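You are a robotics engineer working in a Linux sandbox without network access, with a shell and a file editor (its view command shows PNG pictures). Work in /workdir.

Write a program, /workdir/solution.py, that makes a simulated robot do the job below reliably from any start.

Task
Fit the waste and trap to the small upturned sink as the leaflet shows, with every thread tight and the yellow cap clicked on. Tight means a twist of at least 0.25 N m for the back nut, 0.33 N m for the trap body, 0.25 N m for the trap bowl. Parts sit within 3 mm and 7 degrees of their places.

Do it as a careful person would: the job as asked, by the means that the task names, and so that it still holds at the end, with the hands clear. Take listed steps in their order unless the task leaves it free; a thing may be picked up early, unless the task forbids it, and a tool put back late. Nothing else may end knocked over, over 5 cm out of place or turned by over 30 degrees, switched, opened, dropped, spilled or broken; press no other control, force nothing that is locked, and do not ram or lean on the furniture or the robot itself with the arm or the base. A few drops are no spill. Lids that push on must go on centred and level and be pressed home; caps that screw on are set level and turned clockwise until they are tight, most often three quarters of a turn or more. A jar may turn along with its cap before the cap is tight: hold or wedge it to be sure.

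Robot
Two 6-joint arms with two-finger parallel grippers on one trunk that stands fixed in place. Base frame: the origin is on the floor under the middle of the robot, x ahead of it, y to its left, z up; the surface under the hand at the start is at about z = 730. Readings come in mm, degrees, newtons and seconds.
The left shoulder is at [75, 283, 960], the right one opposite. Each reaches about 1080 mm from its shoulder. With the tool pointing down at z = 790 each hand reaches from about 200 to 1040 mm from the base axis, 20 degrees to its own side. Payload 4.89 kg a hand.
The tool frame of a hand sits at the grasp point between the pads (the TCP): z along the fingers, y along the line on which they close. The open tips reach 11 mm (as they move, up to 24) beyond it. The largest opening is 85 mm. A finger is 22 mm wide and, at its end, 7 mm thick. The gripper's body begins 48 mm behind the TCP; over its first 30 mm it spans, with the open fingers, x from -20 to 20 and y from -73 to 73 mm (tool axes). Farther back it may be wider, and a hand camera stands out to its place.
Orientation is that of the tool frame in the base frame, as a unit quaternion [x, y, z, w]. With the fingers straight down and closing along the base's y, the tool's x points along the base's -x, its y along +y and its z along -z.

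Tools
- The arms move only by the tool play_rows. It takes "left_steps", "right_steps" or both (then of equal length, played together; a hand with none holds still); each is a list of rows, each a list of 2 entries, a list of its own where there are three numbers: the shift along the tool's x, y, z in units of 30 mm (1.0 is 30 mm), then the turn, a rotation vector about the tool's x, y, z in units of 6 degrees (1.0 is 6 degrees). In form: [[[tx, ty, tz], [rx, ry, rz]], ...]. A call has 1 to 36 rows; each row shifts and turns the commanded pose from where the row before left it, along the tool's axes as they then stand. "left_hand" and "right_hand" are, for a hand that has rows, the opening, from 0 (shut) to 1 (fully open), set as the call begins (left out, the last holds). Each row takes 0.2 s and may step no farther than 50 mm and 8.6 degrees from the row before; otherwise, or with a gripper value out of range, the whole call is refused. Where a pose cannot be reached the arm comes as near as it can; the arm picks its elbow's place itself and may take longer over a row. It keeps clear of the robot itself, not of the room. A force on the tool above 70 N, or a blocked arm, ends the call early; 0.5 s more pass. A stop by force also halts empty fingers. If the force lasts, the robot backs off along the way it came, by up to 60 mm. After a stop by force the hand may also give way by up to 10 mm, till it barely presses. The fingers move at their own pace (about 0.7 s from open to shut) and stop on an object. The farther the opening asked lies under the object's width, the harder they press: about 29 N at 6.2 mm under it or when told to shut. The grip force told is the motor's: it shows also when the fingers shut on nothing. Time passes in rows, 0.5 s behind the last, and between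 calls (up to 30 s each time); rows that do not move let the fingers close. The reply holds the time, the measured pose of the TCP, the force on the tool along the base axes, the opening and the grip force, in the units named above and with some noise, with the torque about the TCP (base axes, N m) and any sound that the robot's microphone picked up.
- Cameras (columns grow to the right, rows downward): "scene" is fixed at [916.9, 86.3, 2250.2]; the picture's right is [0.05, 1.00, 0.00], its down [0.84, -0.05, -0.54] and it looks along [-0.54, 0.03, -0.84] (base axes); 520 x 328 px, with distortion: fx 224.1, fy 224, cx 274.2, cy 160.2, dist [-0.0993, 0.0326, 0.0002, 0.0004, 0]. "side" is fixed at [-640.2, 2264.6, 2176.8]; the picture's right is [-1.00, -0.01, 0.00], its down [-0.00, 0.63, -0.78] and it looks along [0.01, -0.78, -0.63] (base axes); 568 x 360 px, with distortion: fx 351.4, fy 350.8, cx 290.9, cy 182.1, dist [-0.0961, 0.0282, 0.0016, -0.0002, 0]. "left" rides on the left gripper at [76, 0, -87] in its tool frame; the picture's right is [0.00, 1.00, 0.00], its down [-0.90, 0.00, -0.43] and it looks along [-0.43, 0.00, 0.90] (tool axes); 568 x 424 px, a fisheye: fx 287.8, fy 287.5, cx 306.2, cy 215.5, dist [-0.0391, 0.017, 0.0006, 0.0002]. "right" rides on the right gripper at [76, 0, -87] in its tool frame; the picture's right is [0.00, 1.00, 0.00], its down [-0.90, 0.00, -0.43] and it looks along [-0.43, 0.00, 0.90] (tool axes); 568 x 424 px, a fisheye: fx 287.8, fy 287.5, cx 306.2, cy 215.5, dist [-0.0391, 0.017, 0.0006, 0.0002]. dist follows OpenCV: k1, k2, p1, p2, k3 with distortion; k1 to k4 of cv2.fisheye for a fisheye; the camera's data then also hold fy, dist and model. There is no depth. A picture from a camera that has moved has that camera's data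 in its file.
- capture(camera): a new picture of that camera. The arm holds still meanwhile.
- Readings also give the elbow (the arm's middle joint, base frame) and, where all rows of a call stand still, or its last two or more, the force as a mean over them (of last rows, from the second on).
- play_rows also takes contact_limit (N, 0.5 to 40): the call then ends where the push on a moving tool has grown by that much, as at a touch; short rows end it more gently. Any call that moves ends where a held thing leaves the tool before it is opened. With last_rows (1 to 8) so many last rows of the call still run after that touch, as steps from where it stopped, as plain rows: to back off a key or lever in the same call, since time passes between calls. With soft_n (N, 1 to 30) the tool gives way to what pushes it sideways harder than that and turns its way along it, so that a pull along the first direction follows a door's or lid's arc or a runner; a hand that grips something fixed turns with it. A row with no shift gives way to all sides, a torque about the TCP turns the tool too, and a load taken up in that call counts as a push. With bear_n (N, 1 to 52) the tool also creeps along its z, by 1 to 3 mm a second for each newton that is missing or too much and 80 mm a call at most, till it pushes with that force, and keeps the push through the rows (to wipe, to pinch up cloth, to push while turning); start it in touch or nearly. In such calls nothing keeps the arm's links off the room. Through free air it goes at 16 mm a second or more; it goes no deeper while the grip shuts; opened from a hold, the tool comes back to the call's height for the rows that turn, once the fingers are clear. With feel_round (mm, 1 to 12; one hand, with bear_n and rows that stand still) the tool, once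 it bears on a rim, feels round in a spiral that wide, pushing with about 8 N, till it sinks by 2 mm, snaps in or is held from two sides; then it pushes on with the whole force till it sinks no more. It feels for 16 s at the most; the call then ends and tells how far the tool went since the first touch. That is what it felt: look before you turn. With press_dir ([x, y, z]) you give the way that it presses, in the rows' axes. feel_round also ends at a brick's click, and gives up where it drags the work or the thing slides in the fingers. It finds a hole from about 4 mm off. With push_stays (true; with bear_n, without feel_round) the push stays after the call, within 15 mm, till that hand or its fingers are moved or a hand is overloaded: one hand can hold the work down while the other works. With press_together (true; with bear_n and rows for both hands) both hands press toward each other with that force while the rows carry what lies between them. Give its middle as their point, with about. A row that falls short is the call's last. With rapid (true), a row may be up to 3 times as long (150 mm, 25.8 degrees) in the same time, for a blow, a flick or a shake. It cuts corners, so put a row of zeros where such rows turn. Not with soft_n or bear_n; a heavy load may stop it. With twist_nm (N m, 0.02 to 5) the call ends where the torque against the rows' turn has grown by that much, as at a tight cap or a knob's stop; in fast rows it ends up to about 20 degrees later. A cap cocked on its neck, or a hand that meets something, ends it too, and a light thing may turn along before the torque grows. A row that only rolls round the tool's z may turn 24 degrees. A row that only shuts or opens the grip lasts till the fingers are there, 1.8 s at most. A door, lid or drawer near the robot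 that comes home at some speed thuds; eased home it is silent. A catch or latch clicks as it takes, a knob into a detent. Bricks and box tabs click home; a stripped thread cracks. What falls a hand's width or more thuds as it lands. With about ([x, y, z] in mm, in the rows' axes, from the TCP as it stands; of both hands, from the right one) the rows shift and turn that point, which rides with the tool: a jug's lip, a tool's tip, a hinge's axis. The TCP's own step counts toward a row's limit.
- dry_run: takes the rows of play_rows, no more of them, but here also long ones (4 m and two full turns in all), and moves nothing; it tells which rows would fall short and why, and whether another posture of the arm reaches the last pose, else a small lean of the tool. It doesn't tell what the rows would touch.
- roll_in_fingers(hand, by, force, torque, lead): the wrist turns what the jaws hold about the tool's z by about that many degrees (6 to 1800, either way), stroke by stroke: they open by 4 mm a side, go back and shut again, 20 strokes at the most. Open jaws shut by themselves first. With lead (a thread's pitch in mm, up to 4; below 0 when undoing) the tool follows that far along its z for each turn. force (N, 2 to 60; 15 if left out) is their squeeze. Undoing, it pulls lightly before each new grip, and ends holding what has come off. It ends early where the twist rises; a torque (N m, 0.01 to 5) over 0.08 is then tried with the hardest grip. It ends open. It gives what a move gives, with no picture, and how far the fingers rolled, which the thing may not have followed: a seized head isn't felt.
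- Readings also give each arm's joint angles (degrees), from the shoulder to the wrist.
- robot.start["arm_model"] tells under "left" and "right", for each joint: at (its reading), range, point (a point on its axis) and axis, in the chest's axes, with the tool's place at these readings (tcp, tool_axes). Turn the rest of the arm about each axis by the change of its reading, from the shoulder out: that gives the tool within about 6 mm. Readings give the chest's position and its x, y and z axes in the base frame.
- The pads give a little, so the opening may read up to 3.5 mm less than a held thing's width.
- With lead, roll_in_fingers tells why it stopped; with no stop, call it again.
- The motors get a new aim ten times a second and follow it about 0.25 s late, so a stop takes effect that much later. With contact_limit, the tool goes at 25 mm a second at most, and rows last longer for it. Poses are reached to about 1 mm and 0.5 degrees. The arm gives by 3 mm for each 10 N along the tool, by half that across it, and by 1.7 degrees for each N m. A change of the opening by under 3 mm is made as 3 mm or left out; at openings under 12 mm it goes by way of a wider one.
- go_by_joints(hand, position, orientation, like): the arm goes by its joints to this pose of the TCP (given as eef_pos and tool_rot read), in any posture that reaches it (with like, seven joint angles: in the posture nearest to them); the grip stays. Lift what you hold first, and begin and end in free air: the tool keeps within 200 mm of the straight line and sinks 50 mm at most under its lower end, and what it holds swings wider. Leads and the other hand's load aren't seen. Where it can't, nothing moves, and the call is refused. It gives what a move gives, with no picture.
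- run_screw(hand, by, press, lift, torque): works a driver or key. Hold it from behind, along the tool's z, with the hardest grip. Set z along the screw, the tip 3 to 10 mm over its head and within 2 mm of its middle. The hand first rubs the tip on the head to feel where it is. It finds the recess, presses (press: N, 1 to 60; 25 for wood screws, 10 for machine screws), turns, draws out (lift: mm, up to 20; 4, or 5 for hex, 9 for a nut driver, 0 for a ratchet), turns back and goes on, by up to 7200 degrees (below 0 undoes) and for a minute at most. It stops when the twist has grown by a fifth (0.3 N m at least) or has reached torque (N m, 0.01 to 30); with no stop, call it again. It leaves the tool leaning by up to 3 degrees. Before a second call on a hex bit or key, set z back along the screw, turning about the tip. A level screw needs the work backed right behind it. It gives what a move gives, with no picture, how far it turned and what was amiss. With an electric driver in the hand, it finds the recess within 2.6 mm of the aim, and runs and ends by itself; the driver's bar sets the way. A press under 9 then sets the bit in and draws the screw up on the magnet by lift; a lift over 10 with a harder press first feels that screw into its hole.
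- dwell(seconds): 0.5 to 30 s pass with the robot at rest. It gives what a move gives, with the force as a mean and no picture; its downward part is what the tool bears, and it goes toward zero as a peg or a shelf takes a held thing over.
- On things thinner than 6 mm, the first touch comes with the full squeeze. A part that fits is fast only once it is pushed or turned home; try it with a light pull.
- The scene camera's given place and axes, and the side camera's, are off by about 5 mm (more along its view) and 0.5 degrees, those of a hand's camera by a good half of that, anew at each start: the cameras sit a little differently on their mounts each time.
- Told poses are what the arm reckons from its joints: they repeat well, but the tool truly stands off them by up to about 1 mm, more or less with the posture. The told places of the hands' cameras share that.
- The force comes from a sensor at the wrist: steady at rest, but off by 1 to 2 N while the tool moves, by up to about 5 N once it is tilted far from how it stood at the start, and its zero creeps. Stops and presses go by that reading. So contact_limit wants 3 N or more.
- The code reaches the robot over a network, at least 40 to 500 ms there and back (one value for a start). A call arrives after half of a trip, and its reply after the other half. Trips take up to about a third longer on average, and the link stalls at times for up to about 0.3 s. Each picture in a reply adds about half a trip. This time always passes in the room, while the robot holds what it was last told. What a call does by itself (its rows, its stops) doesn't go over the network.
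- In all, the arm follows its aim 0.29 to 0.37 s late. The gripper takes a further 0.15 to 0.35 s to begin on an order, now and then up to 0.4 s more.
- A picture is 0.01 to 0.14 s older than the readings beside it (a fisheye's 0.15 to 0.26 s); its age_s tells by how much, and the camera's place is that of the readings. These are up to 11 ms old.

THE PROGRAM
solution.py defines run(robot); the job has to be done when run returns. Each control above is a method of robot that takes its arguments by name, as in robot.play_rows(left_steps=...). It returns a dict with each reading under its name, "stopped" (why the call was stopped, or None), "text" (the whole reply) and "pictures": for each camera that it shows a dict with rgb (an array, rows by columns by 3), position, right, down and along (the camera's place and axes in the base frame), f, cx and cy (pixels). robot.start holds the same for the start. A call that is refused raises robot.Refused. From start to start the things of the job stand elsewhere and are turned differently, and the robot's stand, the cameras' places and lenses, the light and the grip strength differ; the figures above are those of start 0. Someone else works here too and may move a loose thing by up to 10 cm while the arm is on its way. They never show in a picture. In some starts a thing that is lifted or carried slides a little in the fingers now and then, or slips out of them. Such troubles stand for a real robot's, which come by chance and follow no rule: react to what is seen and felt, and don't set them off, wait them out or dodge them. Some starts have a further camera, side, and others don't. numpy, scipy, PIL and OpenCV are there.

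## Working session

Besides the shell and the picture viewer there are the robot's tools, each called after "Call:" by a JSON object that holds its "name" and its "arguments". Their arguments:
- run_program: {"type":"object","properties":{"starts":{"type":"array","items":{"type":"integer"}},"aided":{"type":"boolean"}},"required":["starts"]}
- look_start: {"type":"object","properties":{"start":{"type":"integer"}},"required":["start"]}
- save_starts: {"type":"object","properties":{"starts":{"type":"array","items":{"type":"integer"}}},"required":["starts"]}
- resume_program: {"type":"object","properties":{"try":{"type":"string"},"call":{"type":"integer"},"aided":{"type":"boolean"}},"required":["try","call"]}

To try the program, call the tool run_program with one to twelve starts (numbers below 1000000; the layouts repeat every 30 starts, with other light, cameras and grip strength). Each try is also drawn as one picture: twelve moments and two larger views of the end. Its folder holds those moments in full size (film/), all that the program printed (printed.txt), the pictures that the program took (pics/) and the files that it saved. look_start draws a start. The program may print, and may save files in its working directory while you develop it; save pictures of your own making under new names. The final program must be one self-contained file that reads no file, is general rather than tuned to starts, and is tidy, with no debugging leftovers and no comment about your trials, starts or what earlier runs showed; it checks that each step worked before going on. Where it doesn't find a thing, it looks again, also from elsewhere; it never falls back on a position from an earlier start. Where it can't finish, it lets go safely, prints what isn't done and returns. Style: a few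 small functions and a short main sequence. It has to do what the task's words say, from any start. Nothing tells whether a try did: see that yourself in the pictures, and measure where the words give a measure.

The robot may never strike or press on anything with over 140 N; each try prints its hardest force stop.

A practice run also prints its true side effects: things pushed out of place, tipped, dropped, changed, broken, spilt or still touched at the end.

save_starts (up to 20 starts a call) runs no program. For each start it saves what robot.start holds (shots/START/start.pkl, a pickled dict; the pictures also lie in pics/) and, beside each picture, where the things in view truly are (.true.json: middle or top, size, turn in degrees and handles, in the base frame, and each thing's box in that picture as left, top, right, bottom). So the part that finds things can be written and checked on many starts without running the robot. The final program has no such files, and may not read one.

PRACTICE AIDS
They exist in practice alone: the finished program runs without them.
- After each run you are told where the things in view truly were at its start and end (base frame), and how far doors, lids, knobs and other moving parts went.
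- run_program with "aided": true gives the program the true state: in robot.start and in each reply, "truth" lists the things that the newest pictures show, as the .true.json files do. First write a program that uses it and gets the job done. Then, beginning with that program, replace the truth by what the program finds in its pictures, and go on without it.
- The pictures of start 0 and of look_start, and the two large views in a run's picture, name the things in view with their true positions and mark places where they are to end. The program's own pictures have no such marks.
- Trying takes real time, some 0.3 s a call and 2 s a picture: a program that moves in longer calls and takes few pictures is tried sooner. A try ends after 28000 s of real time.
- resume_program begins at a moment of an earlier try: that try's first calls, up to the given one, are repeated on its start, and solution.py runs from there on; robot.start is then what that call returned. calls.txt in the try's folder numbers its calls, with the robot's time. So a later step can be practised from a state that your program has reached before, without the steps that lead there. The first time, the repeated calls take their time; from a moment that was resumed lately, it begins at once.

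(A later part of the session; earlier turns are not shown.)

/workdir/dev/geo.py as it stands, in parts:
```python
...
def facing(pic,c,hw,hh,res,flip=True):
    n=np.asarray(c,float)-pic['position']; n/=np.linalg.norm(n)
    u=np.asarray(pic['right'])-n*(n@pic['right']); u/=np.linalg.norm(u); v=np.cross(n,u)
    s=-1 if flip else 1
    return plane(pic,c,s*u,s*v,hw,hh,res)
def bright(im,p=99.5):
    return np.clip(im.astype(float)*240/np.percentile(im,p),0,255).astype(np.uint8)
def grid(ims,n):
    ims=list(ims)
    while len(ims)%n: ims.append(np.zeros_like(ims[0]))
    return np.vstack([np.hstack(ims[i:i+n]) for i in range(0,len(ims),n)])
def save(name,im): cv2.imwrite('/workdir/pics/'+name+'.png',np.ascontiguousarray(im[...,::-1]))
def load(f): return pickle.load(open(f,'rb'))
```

View /workdir/pics/a.png

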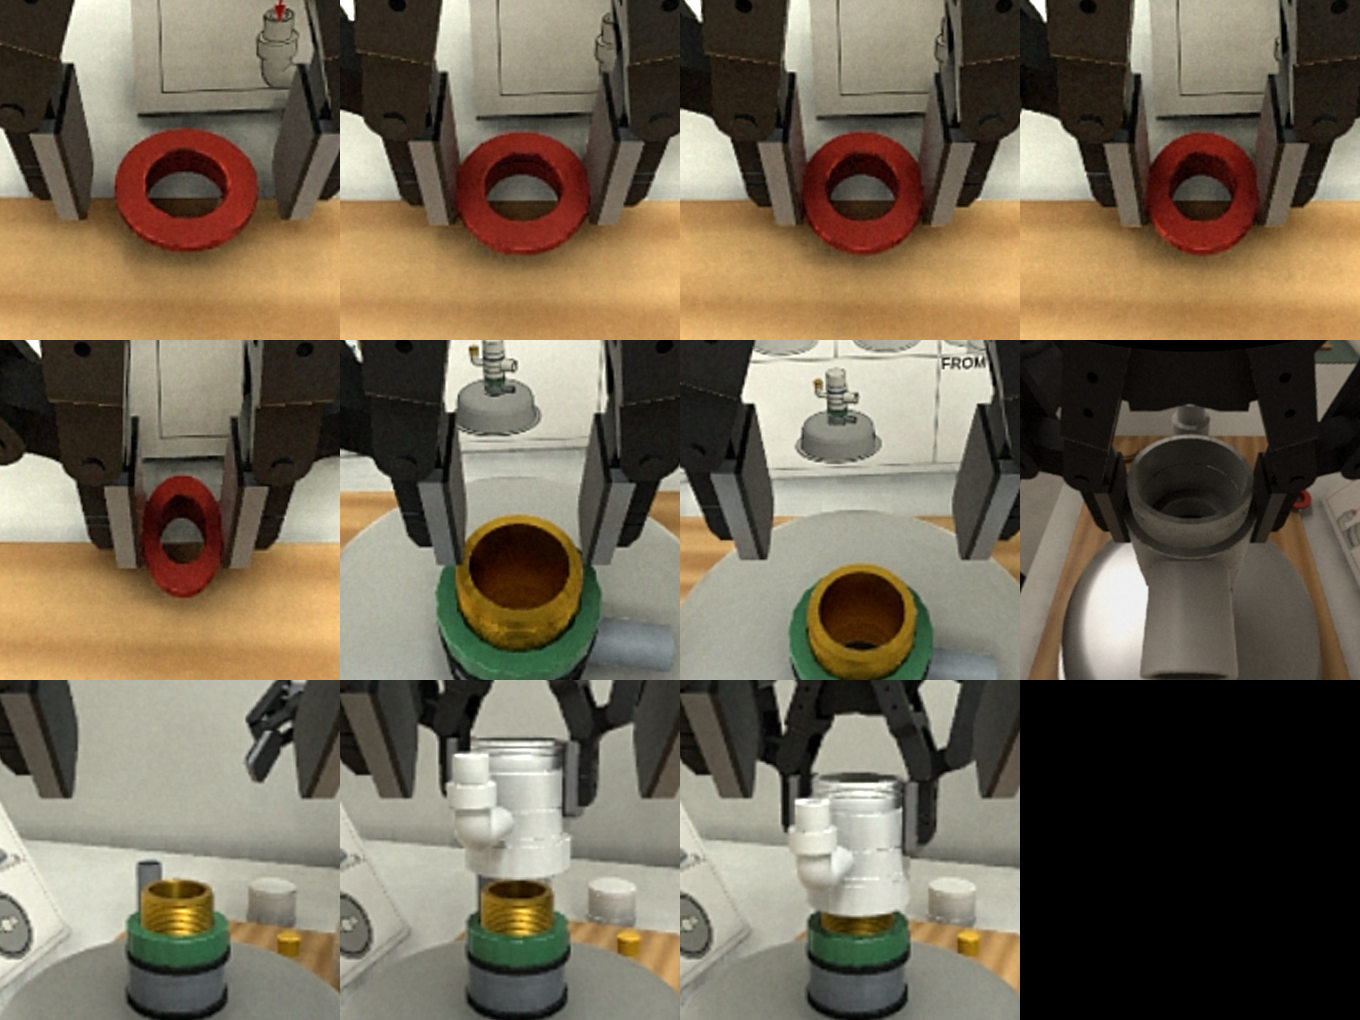

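```bash
cd /workdir; ls; ls dev runs; cat dev/base.py; cat dev/geo.py; cat lastlog.sh
```

```text
dev
lastlog.sh
pics
runs
shots
solution.py
start0
tab.py
tab.txt
tab2.py
dev:
base.py
e1.py
e2.py
e3.py
e4.py
e5.py
e6.py
e7.py
e8.py
geo.py

runs:
002_start1
004_start7
005_start9
006_start11
007_start11
008_start11
009_start11
010_start11
010_start3
010_start5
010_start8
011_start11
012_start11
013_start11
import numpy as np, cv2, json, pickle, math
from scipy.spatial.transform import Rotation as Rot

def rotz(d): return Rot.from_euler('z', d, degrees=True).as_matrix()
def roty(d): return Rot.from_euler('y', d, degrees=True).as_matrix()
def rotx(d): return Rot.from_euler('x', d, degrees=True).as_matrix()
DOWN = np.diag([-1., 1., -1.])

class Arm:
    def __init__(s, robot, side, st):
        s.r, s.side, s.st = robot, side, st
        s.sync()
    def sync(s): s.cp, s.cR = s.p, s.R
    def upd(s, rep):
        s.st.update(rep); return rep
    @property
    def p(s): return np.array(s.st[s.side + '_eef_pos'], float)
    @property
    def R(s): return Rot.from_quat(s.st[s.side + '_tool_rot']).as_matrix()
    @property
    def F(s): return np.array(s.st[s.side + '_ft_force'], float)
    @property
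    def T(s): return np.array(s.st[s.side + '_ft_torque'], float)
    @property
    def w(s): return s.st[s.side + '_grip_width']
    @property
    def q(s): return s.st[s.side + '_joint angles']
    def rows(s, p0, R0, p1, R1, step=40., turn=8.):
        rv = Rot.from_matrix(R0.T @ R1).as_rotvec()
        n = max(1, math.ceil(max(np.linalg.norm(p1 - p0) / step, np.degrees(np.linalg.norm(rv)) / turn)))
        out = []
        for i in range(n):
            Ri = R0 @ Rot.from_rotvec(rv * i / n).as_matrix()
            out.append([list(map(float, Ri.T @ (p1 - p0) / n / 30)), list(map(float, np.degrees(rv) / n / 6))])
        return out
    def play(s, rows, hand=None, **kw):
        rep = None
        for i in range(0, len(rows), 36):
            k = dict(kw); k[s.side + '_steps'] = rows[i:i + 36]
            if hand is not None and i == 0: k[s.side + '_hand'] = float(np.clip(hand / 85., 0, 1))
            rep = s.upd(s.r.play_rows(**k))
            if rep['stopped']: print('  stopped:', rep['stopped'][:90]); s.sync(); break
            for t, r in rows[i:i + 36]:
                s.cp = s.cp + s.cR @ np.array(t, float) * 30
                s.cR = s.cR @ Rot.from_rotvec(np.radians(np.array(r, float) * 6)).as_matrix()
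            if 'bear_n' in kw or 'soft_n' in kw: s.sync()
        return rep
    def go(s, p=None, R=None, hand=None, step=40., turn=8., **kw):
        p = s.cp if p is None else np.array(p, float)
        R = s.cR if R is None else R
        return s.play(s.rows(s.cp, s.cR, p, R, step, turn), hand, **kw)
    def roll(s, deg, per=12., dz=0., **kw):
        n = max(1, math.ceil(abs(deg) / per))
        return s.play([[[0, 0, dz / n / 30], [0, 0, deg / n / 6]]] * n, **kw)
    def still(s, n=2, hand=None, **kw):
        return s.play([[[0, 0, 0], [0, 0, 0]]] * n, hand, **kw)
    def pic(s, name=None):
        rep = s.upd(s.r.capture(camera=s.side))
        pic = rep['pictures'][s.side]
        if name:
            pickle.dump(dict(pic=pic, p=s.p, R=s.R, truth=rep.get('truth'), w=s.w), open(name + '.pkl', 'wb'))
        return pic
    def cam_to(s, c, R, **kw):
        return s.go(np.array(c, float) - R @ np.array([76, 0, -87.]), R, **kw)

def truth(rep, name):
    t = rep.get('truth')
    if isinstance(t, dict): t = t.get('things', t)
    return [x for x in t if x['name'] == name]

CAM = np.array([-0.43, 0, 0.9]); CAM /= np.linalg.norm(CAM)
def tip(w): return math.sqrt(57.1**2 - (w / 2 - 4.9)**2) - 32
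def show(A, tag, *names):
    t = A.st.get('truth') or []
    s = '; '.join(f"{x['name'].split()[-1]} {[int(v) for v in x['centre']]} y{x['yaw']:.0f} t{x['tilt']}" for x in t if x['name'] in names)
    print(f"[{A.st['time_s']:.0f}] {tag}: p{A.p.tolist()} w{A.w} g{A.st[A.side+'_grasp_force']} F{A.F.tolist()} T{A.T.tolist()} q7 {A.q[6]} | {s}")
def extra(rep):
    keys = ('time_s', 'head pan', 'left_', 'right_', 'chest', 'left j', 'right j')
    for l in rep['text'].split('\n'):
        if not l.startswith(keys + ('stopped in',)): print('    >', l)
def view(A, c, dist, tilt, yaw=0, name=None):
    Rt = rotz(yaw) @ roty(25.5 - tilt) @ DOWN
    A.cam_to(np.array(c) - Rt @ CAM * dist, Rt); A.still(2)
    if name: return A.pic(name)

import builtins
_LOG = open('log.txt', 'w')
def print(*a, **k): builtins.print(*a, file=_LOG, flush=True, **k)

def precise(A, p, R=None, n=2):
    A.go(p, R)
    for i in range(n):
        e = A.p - A.cp
        A.cp = A.cp + 0.7 * e
        A.cR = Rot.from_rotvec(0.7 * Rot.from_matrix(A.R @ A.cR.T).as_rotvec()).as_matrix() @ A.cR
        if np.linalg.norm(e) < 0.35: break
        A.go(p, R)
import numpy as np, cv2, pickle
def project(pic, P):
    P=np.asarray(P,float); d=P-np.asarray(pic['position'])
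    x,y,z=d@np.asarray(pic['right']),d@np.asarray(pic['down']),d@np.asarray(pic['along'])
    k=pic['dist']
    if pic['model']=='fisheye':
        r=np.hypot(x,y)+1e-9; th=np.arctan2(r,z); t2=th*th
        s=th*(1+t2*(k[0]+t2*(k[1]+t2*(k[2]+t2*k[3]))))/r
        return np.stack([pic['cx']+pic['f']*x*s,pic['cy']+pic['fy']*y*s],-1)
    x,y=x/z,y/z; r2=x*x+y*y; s=1+r2*(k[0]+r2*(k[1]+r2*k[4]))
    return np.stack([pic['cx']+pic['f']*(x*s+2*k[2]*x*y+k[3]*(r2+2*x*x)),pic['cy']+pic['fy']*(y*s+k[2]*(r2+2*y*y)+2*k[3]*x*y)],-1)
def plane(pic,c,u,v,hw,hh,res):
    a=np.arange(-hw,hw,res); b=np.arange(-hh,hh,res)
    P=np.asarray(c,float)+a[None,:,None]*np.asarray(u,float)+b[:,None,None]*np.asarray(v,float)
    uv=project(pic,P).astype(np.float32)
    return cv2.remap(pic['rgb'],uv[...,0],uv[...,1],cv2.INTER_CUBIC)
def facing(pic,c,hw,hh,res,flip=True):
    n=np.asarray(c,float)-pic['position']; n/=np.linalg.norm(n)
    u=np.asarray(pic['right'])-n*(n@pic['right']); u/=np.linalg.norm(u); v=np.cross(n,u)
    s=-1 if flip else 1
    return plane(pic,c,s*u,s*v,hw,hh,res)
def bright(im,p=99.5):
    return np.clip(im.astype(float)*240/np.percentile(im,p),0,255).astype(np.uint8)
def grid(ims,n):
    ims=list(ims)
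    while len(ims)%n: ims.append(np.zeros_like(ims[0]))
    return np.vstack([np.hstack(ims[i:i+n]) for i in range(0,len(ims),n)])
def save(name,im): cv2.imwrite('/workdir/pics/'+name+'.png',np.ascontiguousarray(im[...,::-1]))
def load(f): return pickle.load(open(f,'rb'))
#!/bin/bash
n=$(ls runs | tail -1 | cut -d_ -f1); for d in runs/${n}_*; do echo "== $d"; cat $d/log.txt | cut -c1-${1:-220}; tail -8 $d/printed.txt; done
```

```bash
cd /workdir; cat dev/e8.py; echo ------; cat dev/e7.py; echo -----; cat tab.txt dev/tab.txt 2>/dev/null | head -80
```

```text
def run(robot):
    st = dict(robot.start)
    L, R = Arm(robot, 'left', st), Arm(robot, 'right', st)
    S = np.array([421.3, -115, 0.])
    L.go(L.cp + [0, 0, 2]); L.still(1, hand=70); L.go(L.cp + [0, 0, 70]); L.sync()
    L.go(S + [60, 150, 950], rotz(-100) @ DOWN); L.go(S + [100, 160, 900], DOWN); L.pic('a')
    c = np.array([567, 50, 0.])
    precise(L, c + [0, 0, 800], DOWN); L.still(1, hand=52)
    L.go(c + [0, 0, 744 + tip(37)], step=15); L.pic('s0')
    for w in (36, 33, 30, 20):
        L.still(1, hand=w); show(L, 'seal', 'tail seal'); L.pic(f's{w}')
    L.still(1, hand=33); show(L, 'seal', 'tail seal')
    L.go(c + [0, 0, 930]); precise(L, S + [0, 0, 918], DOWN); L.pic('seal'); show(L, 'over', 'tail seal')
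    L.go(S + [0, 0, 900], step=4, contact_limit=4); show(L, 'down', 'tail seal')
    L.still(1, hand=52); L.go(S + [0, 0, 950]); show(L, 'away', 'tail seal'); L.pic('seal2')
    L.go(S + [0, 330, 1000]); view(L, S + [0, 0, 900], 300, 75, -70, 'obs0')
    N = ('trap body', 'tail seal', 'small upturned sink')
    c = np.array([320.3, -342.7, 0.])
    R.go(R.cp + [0, -50, 80]); R.go(c + [0, 0, 950], rotz(45) @ DOWN); R.pic('b')
    Rt = rotz(90) @ DOWN
    precise(R, c + [0, 0, 850], Rt); R.still(1, hand=72); R.go(c + [0, 0, 740 + 28 + tip(54)], step=20)
    R.still(1, hand=40); show(R, 'body', *N)
    R.go(c + [0, 0, 960]); precise(R, S + [0, 0, 945], Rt); R.pic('body'); L.pic('obs1'); show(R, 'over', *N)
    R.go(S + [0, 0, 905], step=4, contact_limit=6); show(R, 'down', *N); L.pic('obs2')
    for k in range(6):
        for i in range(3):
            R.roll(60, per=12, dz=0.45 + (2 if i == 0 else 0), twist_nm=0.3); show(R, 'r', *N)
            if st['stopped']: return
        z = R.p[2]
        R.go(R.cp + [0, 0, 2]); R.still(1, hand=70); R.go(R.cp + [0, 0, 44]); R.roll(-180, per=24); precise(R, S + [0, 0, z + 20]); R.go(S + [0, 0, z]); R.still(1, hand=40)
------
def run(robot):
    st = dict(robot.start)
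    L = Arm(robot, 'left', st)
    L.cR = DOWN.copy()
    rng = np.random.default_rng(0)
    def err(tag):
        print(tag, round(st['time_s'],1), np.round(L.p - L.cp, 2), np.round(Rot.from_matrix(L.R @ L.cR.T).as_rotvec(degrees=True), 2), L.F, L.T, L.w)
    L.go([450, 100, 1000]); err('big'); L.still(1); err(' st'); L.still(3); err(' st')
    for i in range(8):
        L.go(L.cp + rng.normal(0, 1.0, 3)); err('tiny')
    for i in range(5):
        L.go(np.array([450, 100, 1000]) + rng.normal(0, 40.0, 3), rotz(rng.uniform(-90, 90)) @ DOWN); err('mid'); L.still(1); err(' st')
    L.go([450, 100, 1000], DOWN)
    for i in range(4):
        L.go(L.cp - [0, 0, 15], step=5, contact_limit=5); err('slow')
    for w in (60, 57, 56, 55, 54, 50, 56, 56, 30, 27, 10, 0, 85):
        L.still(1, hand=w); err(f'w{w}')
    for t in (30, 60, 90):
        L.go([450, 100, 1050], roty(-t) @ DOWN); err(f'tilt{t}')
    print(robot.dry_run(left_steps=[[[0, 0, 30], [0, 0, 0]]]))
    print(robot.dry_run(left_steps=[[[0, 0, 1], [0, 0, 0]]]))
    print(robot.dry_run(left_steps=[[[0, 0, 0], [0, 0, 40]]]))
    print([a for a in dir(robot) if not a.startswith('_')])
-----
== 0 L [697.9, 354.9, 1053.2] R [543.3, -295.9, 1095.9] [0.1, -0.0, 959.9] [] ['stopped', 'text', 'time_s', 'left_eef_pos', 'left_tool_rot', 'left_ft_force', 'left_ft_torque', 'left_grip_width', 'left_grasp_force', 'left_joint angles', 'left_elbow', 'right_eef_pos', 'right_tool_rot', 'right_ft_force', 'right_ft_torque', 'right_grip_width', 'right_grasp_force', 'right_joint angles', 'right_elbow', 'chest position', 'chest axes', 'pictures', 'arm_model']
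   back nut               [655.0, 278.0, 742.0] [55.0, 55.0, 14.0] 21.0 12 [728.0, 756.0] 
   blanking cap           [627.0, -357.0, 749.0] [22.0, 22.0, 18.0] 175.0 0 [740.0, 758.0] 
   dip tube               [421.0, -277.0, 775.0] [27.0, 27.0, 70.0] -121.0 0 [740.0, 810.0] 
   overflow collar        [598.0, 134.0, 751.0] [84.0, 53.0, 22.0] 71.0 0 [740.0, 762.0] 
   palm brush             [780.0, 675.0, 774.0] [49.0, 49.0, 68.0] 90.0 0 [740.0, 808.0] 
   rubber washer          [470.0, 120.0, 751.0] [57.0, 57.0, 5.0] -90.0 0 [749.0, 754.0] 
   rubber washer          [470.0, 205.0, 751.0] [57.0, 57.0, 5.0] -90.0 0 [749.0, 754.0] 
   small upturned sink    [570.0, -65.0, 811.0] [251.0, 251.0, 142.0] -90.0 0 [740.0, 882.0] 
   tail seal              [692.0, 121.0, 745.0] [38.0, 38.0, 11.0] -24.0 0 [740.0, 751.0] 
   trap body              [450.0, -366.0, 766.0] [131.0, 55.0, 66.0] -36.0 90 [715.0, 817.0] 
   trap bowl              [589.0, -268.0, 764.0] [56.0, 56.0, 48.0] 178.0 0 [740.0, 788.0] 
   trap seal              [670.0, -250.0, 751.0] [57.0, 57.0, 5.0] -90.0 0 [749.0, 754.0] 
   wooden parts board     [570.0, -65.0, 742.0] [640.0, 300.0, 24.0] -90.0 0 [730.0, 754.0] 
== 1 L [650.5, 432.2, 1084.6] R [551.2, -100.9, 1094.9] [-0.1, -0.1, 960.0] [] 
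   back nut               [563.0, 396.0, 737.0] [55.0, 55.0, 14.0] 13.0 0 [730.0, 744.0] 
   blanking cap           [570.0, -283.0, 749.0] [22.0, 22.0, 18.0] 148.0 0 [740.0, 758.0] 
   dip tube               [753.0, -237.0, 775.0] [27.0, 27.0, 70.0] -111.0 0 [740.0, 810.0] 
   overflow collar        [631.0, 220.0, 751.0] [84.0, 53.0, 22.0] 0.0 0 [740.0, 762.0] 
   rubber washer          [520.0, 220.0, 751.0] [57.0, 57.0, 5.0] -90.0 0 [749.0, 754.0] 
   rubber washer          [520.0, 305.0, 751.0] [57.0, 57.0, 5.0] -90.0 0 [749.0, 754.0] 
   small upturned sink    [620.0, 35.0, 811.0] [251.0, 251.0, 142.0] -90.0 0 [740.0, 882.0] 
   tail seal              [765.0, 231.0, 745.0] [38.0, 38.0, 11.0] 100.0 0 [740.0, 751.0] 
   trap body              [475.0, -263.0, 766.0] [131.0, 55.0, 66.0] -90.0 90 [718.0, 815.0] 
   trap bowl              [644.0, -234.0, 764.0] [56.0, 56.0, 48.0] 175.0 0 [740.0, 788.0] 
   trap seal              [720.0, -150.0, 751.0] [57.0, 57.0, 5.0] -90.0 0 [749.0, 754.0] 
   wooden parts board     [620.0, 35.0, 742.0] [640.0, 300.0, 24.0] -90.0 0 [730.0, 754.0] 
== 2 L [609.2, 278.4, 1096.8] R [659.6, -288.7, 1046.6] [-0.1, 0.0, 960.0] [] 
   back nut               [489.0, 283.0, 742.0] [55.0, 55.0, 14.0] -28.0 11 [728.0, 756.0] 
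   blanking cap           [511.0, -402.0, 739.0] [22.0, 22.0, 18.0] -90.0 0 [730.0, 748.0] 
   dip tube               [353.0, -436.0, 744.0] [27.0, 27.0, 70.0] -180.0 90 [726.0, 762.0] 
   overflow collar        [481.0, 120.0, 751.0] [84.0, 53.0, 22.0] 0.0 0 [740.0, 762.0] 
   rubber washer          [370.0, 120.0, 751.0] [57.0, 57.0, 5.0] -90.0 0 [749.0, 754.0] 
   rubber washer          [370.0, 205.0, 751.0] [57.0, 57.0, 5.0] -90.0 0 [749.0, 754.0] 
   small upturned sink    [470.0, -65.0, 811.0] [251.0, 251.0, 142.0] -90.0 0 [740.0, 882.0] 
   tail seal              [571.0, 120.0, 745.0] [38.0, 38.0, 11.0] -2.0 0 [740.0, 751.0] 
   trap body              [370.0, -289.0, 773.0] [131.0, 55.0, 66.0] -90.0 0 [740.0, 806.0] 
   trap bowl              [475.0, -250.0, 764.0] [56.0, 56.0, 48.0] -90.0 0 [740.0, 788.0] 
   trap seal              [570.0, -250.0, 751.0] [57.0, 57.0, 5.0] -90.0 0 [749.0, 754.0] 
   waste leaflet          [798.0, -100.0, 863.0] [420.0, 193.0, 265.0] -73.0 0 [730.0, 995.0] 
   wooden parts board     [470.0, -65.0, 742.0] [640.0, 300.0, 24.0] -90.0 0 [730.0, 754.0] 
== 3 L [664.6, 260.3, 1078.3] R [534.4, -170.2, 1084.1] [-0.0, -0.0, 960.0] [] 
   back nut               [633.0, 251.0, 747.0] [55.0, 55.0, 14.0] 26.0 0 [740.0, 754.0] 
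   blanking cap           [637.0, -384.0, 749.0] [22.0, 22.0, 18.0] -8.0 0 [740.0, 758.0] 
   dip tube               [752.0, -140.0, 754.0] [27.0, 27.0, 70.0] -20.0 72 [729.0, 780.0] 
   overflow collar        [591.0, 138.0, 751.0] [84.0, 53.0, 22.0] -88.0 0 [740.0, 762.0] 
   rubber washer          [470.0, 120.0, 751.0] [57.0, 57.0, 5.0] -90.0 0 [749.0, 754.0] 
   rubber washer          [470.0, 205.0, 751.0] [57.0, 57.0, 5.0] -90.0 0 [749.0, 754.0] 
   small upturned sink    [570.0, -65.0, 811.0] [251.0, 251.0, 142.0] -90.0 0 [740.0, 882.0] 
   tail seal              [661.0, 114.0, 745.0] [38.0, 38.0, 11.0] 43.0 0 [740.0, 751.0] 
   trap body              [457.0, -271.0, 767.0] [131.0, 55.0, 66.0] -180.0 90 [721.0, 813.0] 
   trap bowl              [571.0, -371.0, 764.0] [56.0, 56.0, 48.0] 11.0 0 [740.0, 788.0] 
   trap seal              [670.0, -250.0, 751.0] [57.0, 57.0, 5.0] -90.0 0 [749.0, 754.0] 
   waste leaflet          [876.0, -148.0, 863.0] [420.0, 193.0, 265.0] -94.0 0 [730.0, 995.0] 
   wooden parts board     [570.0, -65.0, 742.0] [640.0, 300.0, 24.0] -90.0 0 [730.0, 754.0] 
== 4 L [628.7, 500.6, 1053.2] R [548.2, -117.8, 1135.5] [-0.1, -0.2, 959.9] [] 
   back nut               [454.0, 341.0, 747.0] [55.0, 55.0, 14.0] 73.0 0 [740.0, 754.0] 
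   blanking cap           [467.0, -320.0, 739.0] [22.0, 22.0, 18.0] -170.0 0 [730.0, 748.0] 
   dip tube               [541.0, -279.0, 775.0] [27.0, 27.0, 70.0] -2.0 0 [740.0, 810.0] 
   overflow collar        [431.0, 220.0, 751.0] [84.0, 53.0, 22.0] 0.0 0 [740.0, 762.0] 
   palm brush             [630.0, 775.0, 774.0] [49.0, 49.0, 68.0] 90.0 0 [740.0, 808.0] 
   rubber washer          [320.0, 220.0, 751.0] [57.0, 57.0, 5.0] -90.0 0 [749.0, 754.0] 
   rubber washer          [320.0, 305.0, 751.0] [57.0, 57.0, 5.0] -90.0 0 [749.0, 754.0] 
   small upturned sink    [420.0, 35.0, 811.0] [251.0, 251.0, 142.0] -90.0 0 [740.0, 882.0] 
   tail seal              [528.0, 232.0, 745.0] [38.0, 38.0, 11.0] 86.0 0 [740.0, 751.0] 
   trap body              [400.0, -286.0, 766.0] [131.0, 55.0, 66.0] 102.0 89 [710.0, 822.0] 
   trap bowl              [262.0, -186.0, 762.0] [56.0, 56.0, 48.0] -13.0 20 [728.0, 797.0] 
   trap seal              [520.0, -150.0, 751.0] [57.0, 57.0, 5.0] -90.0 0 [749.0, 754.0] 
   waste leaflet          [747.0, 27.0, 863.0] [420.0, 193.0, 265.0] -106.0 0 [730.0, 995.0] 
   wooden parts board     [420.0, 35.0, 742.0] [640.0, 300.0, 24.0] -90.0 0 [730.0, 754.0] 
== 5 L [615.4, 316.7, 1128.8] R [508.6, -235.6, 1110.5] [-0.1, -0.1, 960.1] [] 
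   back nut               [533.0, 312.0, 745.0] [55.0, 55.0, 14.0] -14.0 18 [728.0, 762.0] 
   blanking cap           [534.0, -259.0, 749.0] [22.0, 22.0, 18.0] 96.0 0 [740.0, 758.0] 
   dip tube               [667.0, -293.0, 775.0] [27.0, 27.0, 70.0] 40.0 0 [740.0, 810.0] 
   overflow collar        [531.0, 170.0, 751.0] [84.0, 53.0, 22.0] 0.0 0 [740.0, 762.0] 
   rubber washer          [420.0, 170.0, 751.0] [57.0, 57.0, 5.0] -90.0 0 [749.0, 754.0] 
   rubber washer          [420.0, 255.0, 751.0] [57.0, 57.0, 5.0] -90.0 0 [749.0, 754.0] 
   small upturned sink    [520.0, -15.0, 811.0] [251.0, 251.0, 142.0] -90.0 0 [740.0, 882.0] 
   tail seal              [652.0, 171.0, 745.0] [38.0, 38.0, 11.0] -56.0 0 [740.0, 751.0] 
   trap body              [437.0, -367.0, 760.0] [131.0, 55.0, 66.0] 4.0 103 [708.0, 812.0] 
```

```bash
cd /workdir; ls pics | head -80; ls runs/013_start11 runs/005_start9; ls runs/013_start11/film | head -20
```

```text
a.png
leaf0.png
leaf1.png
leaf2.png
leaf3.png
leaf4.png
leaf5.png
leaf_all.png
lr0.png
lr1.png
lr2.png
m0.png
m1.png
m2.png
p0.png
p1.png
p2.png
p3.png
runs/005_start9:
back nut_0_0.pkl
back nut_50_-20.pkl
back nut_55_-70.pkl
blanking cap_0_0.pkl
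blanking cap_50_0.pkl
blanking cap_50_60.pkl
calls.txt
film
film.png
leaf0_-165.pkl
leaf0_-83.pkl
leaf0_0.pkl
leaf0_165.pkl
leaf0_83.pkl
leaf1_-165.pkl
leaf1_-83.pkl
leaf1_0.pkl
leaf1_165.pkl
leaf1_83.pkl
leaf2_-165.pkl
leaf2_-83.pkl
leaf2_0.pkl
leaf2_165.pkl
leaf2_83.pkl
overflow collar_0_0.pkl
overflow collar_50_-20.pkl
overflow collar_55_-70.pkl
pics
printed.txt
rubber washer_0_0.pkl
rubber washer_50_-20.pkl
rubber washer_55_-70.pkl
solution.py
tail seal_0_0.pkl
tail seal_50_-20.pkl
tail seal_55_-70.pkl
tail_0_-70.pkl
tail_50_-70.pkl
tail_80_-70.pkl
trap body_0_0.pkl
trap body_50_0.pkl
trap body_50_60.pkl
trap bowl_0_0.pkl
trap bowl_50_0.pkl
trap bowl_50_60.pkl
trap seal_0_0.pkl
trap seal_50_0.pkl
trap seal_50_60.pkl

runs/013_start11:
a.pkl
b.pkl
body.pkl
calls.txt
film
film.png
log.txt
obs0.pkl
obs1.pkl
obs2.pkl
pics
printed.txt
s0.pkl
s20.pkl
s30.pkl
s33.pkl
s36.pkl
seal.pkl
seal2.pkl
solution.py
00_145s.png
01_155s.png
02_164s.png
03_184s.png
04_194s.png
05_204s.png
06_216s.png
07_228s.png
08_241s.png
09_268s.png
10_282s.png
11_290s.png
```

View /workdir/start0/pics/000_right.png

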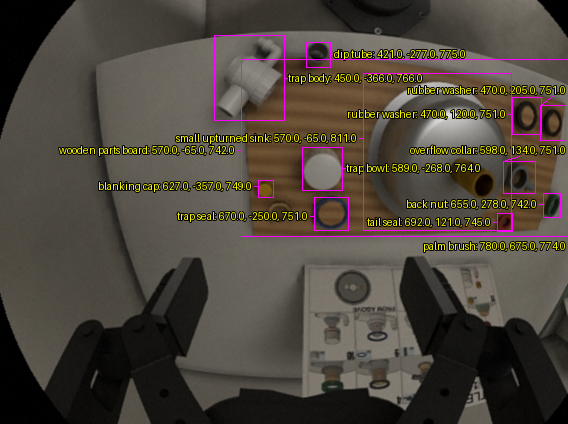

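View /workdir/start0/pics/000_scene.png

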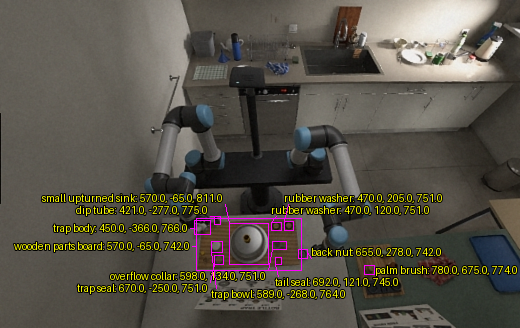

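View /workdir/pics/leaf_all.png

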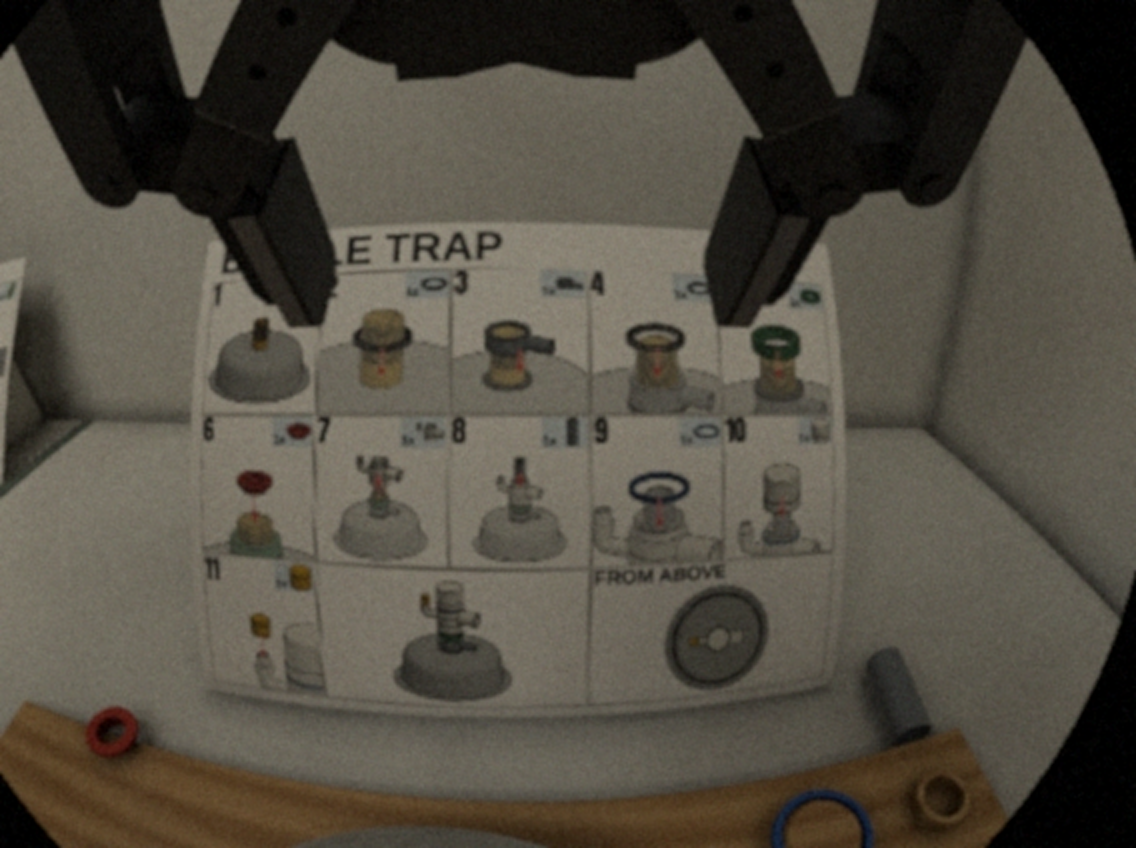

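```bash
cd /workdir; cat > /tmp/v.py <<'E'
import sys; sys.path.insert(0,'dev')
from geo import *
ims=[]
for n in ['trap body','trap bowl','blanking cap','tail seal']:
    import glob
    for f in sorted(glob.glob(f'runs/005_start9/{n}_*.pkl')):
        d=load(f); t=[x for x in d['truth'] if x['name']==n][0]
        h=75 if n=='trap body' else 40
        ims.append(bright(facing(d['pic'],t['centre'],h,h,h/150)))
save('a',grid([i[:300,:300] for i in ims],6))
E
python3 /tmp/v.py
```

```text
(no output)
```

View /workdir/pics/a.png

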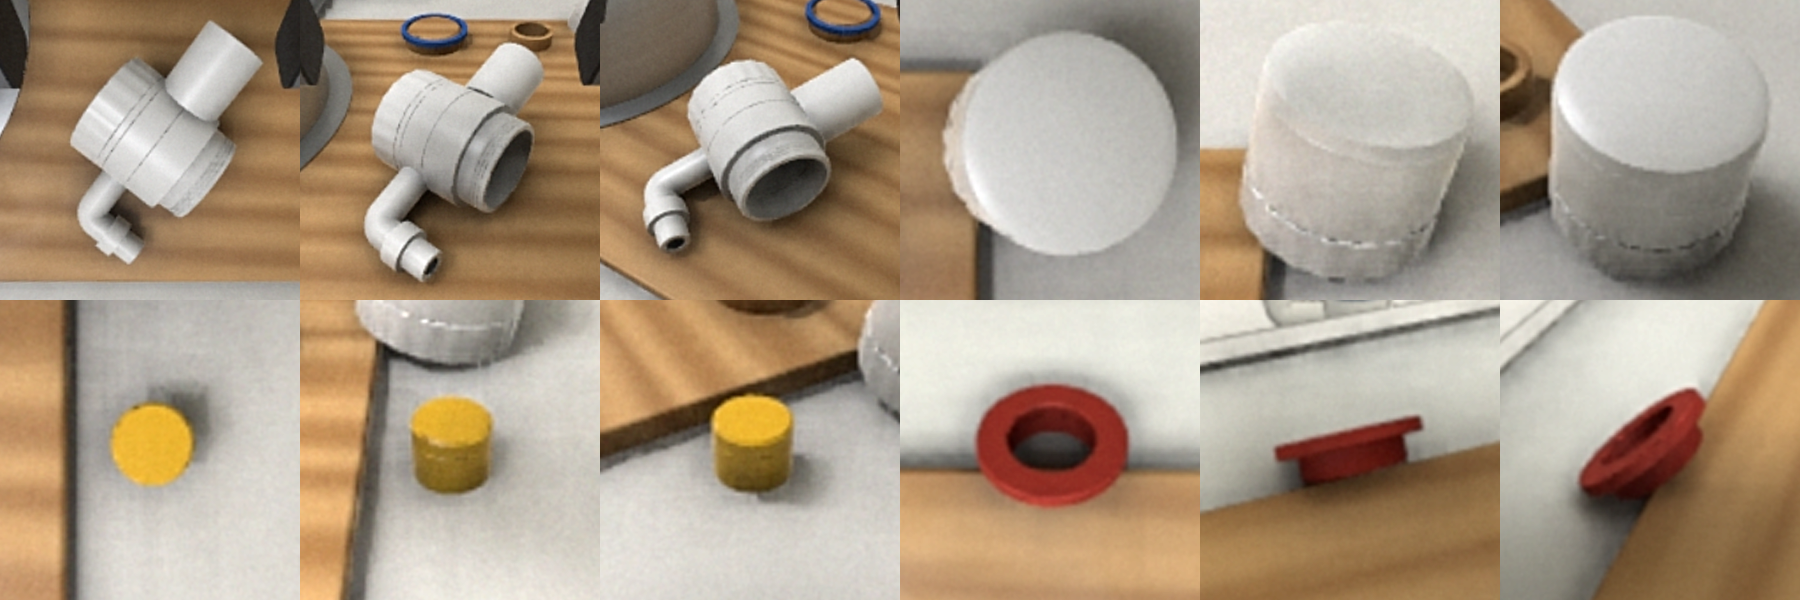

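```bash
cd /workdir; cat > /tmp/v.py <<'E'
import sys; sys.path.insert(0,'dev')
from geo import *
ims=[]
for n in ['s0','s36','s33','s30','s20','seal']:
    d=load(f'runs/013_start11/{n}.pkl')
    P=d['p']+d['R']@[0,0,18]
    ims.append(bright(facing(d['pic'],P,40,40,40/150)))
save('a',grid([i[:300,:300] for i in ims],6))
E
python3 /tmp/v.py; head -12 runs/013_start11/log.txt | cut -c1-250; cat runs/013_start11/calls.txt | sed -n 92,125p | cut -c1-140
```

```text
[163] seal: p[566.5, 50.6, 768.0] w36.9 g0.7 F[0.6, 0.2, 0.8] T[0.02, 0.06, 0.02] q7 23.9 | seal [567, 50, 746] y117 t0
[164] seal: p[566.4, 50.6, 768.0] w32.8 g1.0 F[0.5, -0.6, 0.3] T[0.08, 0.06, 0.01] q7 23.9 | seal [567, 50, 745] y118 t0
[166] seal: p[566.4, 50.6, 768.1] w29.9 g1.3 F[0.5, -0.8, 0.1] T[0.11, 0.05, 0.01] q7 23.9 | seal [567, 50, 746] y119 t0
[167] seal: p[566.5, 50.6, 768.8] w22.1 g5.7 F[0.7, 0.3, 1.6] T[0.0, 0.12, 0.01] q7 23.9 | seal [567, 51, 745] y120 t0
[169] seal: p[566.5, 50.6, 767.5] w32.8 g0.4 F[0.6, -0.1, 0.8] T[0.02, 0.1, 0.01] q7 23.9 | seal [567, 50, 745] y120 t0
[174] over: p[420.8, -115.4, 918.9] w32.8 g0.1 F[0.5, -0.2, -0.3] T[0.02, 0.08, 0.0] q7 43.7 | seal [567, 56, 745] y120 t0
  stopped: stopped in row 5 (left hand): the force on the tool changed by as much as was asked; the c
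[176] down: p[421.6, -115.7, 905.0] w32.8 g0.1 F[0.2, -0.7, 0.9] T[0.09, 0.04, 0.03] q7 43.7 | seal [567, 56, 745] y120 t0
[179] away: p[421.2, -114.2, 949.5] w52.0 g0.1 F[0.7, -0.5, 0.3] T[0.07, 0.1, 0.01] q7 43.6 | seal [567, 56, 745] y120 t0
[197] body: p[319.8, -342.0, 788.8] w54.9 g34.3 F[0.3, -0.5, 0.9] T[0.08, 0.01, -0.01] q7 -103.6 | seal [567, 56, 745] y120 t0; body [321, -340, 773] y-90 t0; sink [421, -115, 811] y-99 t0
[204] over: p[421.1, -114.5, 944.7] w54.9 g34.8 F[-0.1, 0.4, -0.9] T[-0.07, -0.02, -0.01] q7 -66.1 | seal [567, 56, 745] y120 t0; body [421, -112, 929] y-90 t0; sink [421, -115, 811] y-99 t0
  stopped: stopped in row 7 (right hand): the force on the tool changed by as much as was asked; the 
92 145.3 s play_rows
93 146.2 s play_rows
94 147.1 s play_rows
95 148.6 s play_rows
96 149.7 s play_rows
97 151.6 s play_rows
98 155.2 s play_rows
99 155.3 s capture
100 156.7 s play_rows
101 157.6 s play_rows
102 158.5 s play_rows
103 159.8 s play_rows
104 161.2 s play_rows
105 161.3 s capture
106 162.6 s play_rows
107 162.8 s capture
108 164.1 s play_rows
109 164.3 s capture
110 165.6 s play_rows
111 165.8 s capture
112 167.2 s play_rows
113 167.3 s capture
114 168.7 s play_rows
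115 170.4 s play_rows
116 172.4 s play_rows
117 173.4 s play_rows
118 174.3 s play_rows
119 174.4 s capture
120 176.2 s play_rows
121 177.5 s play_rows
122 178.7 s play_rows
123 178.8 s capture
124 181.3 s play_rows
125 184.3 s play_rows
```

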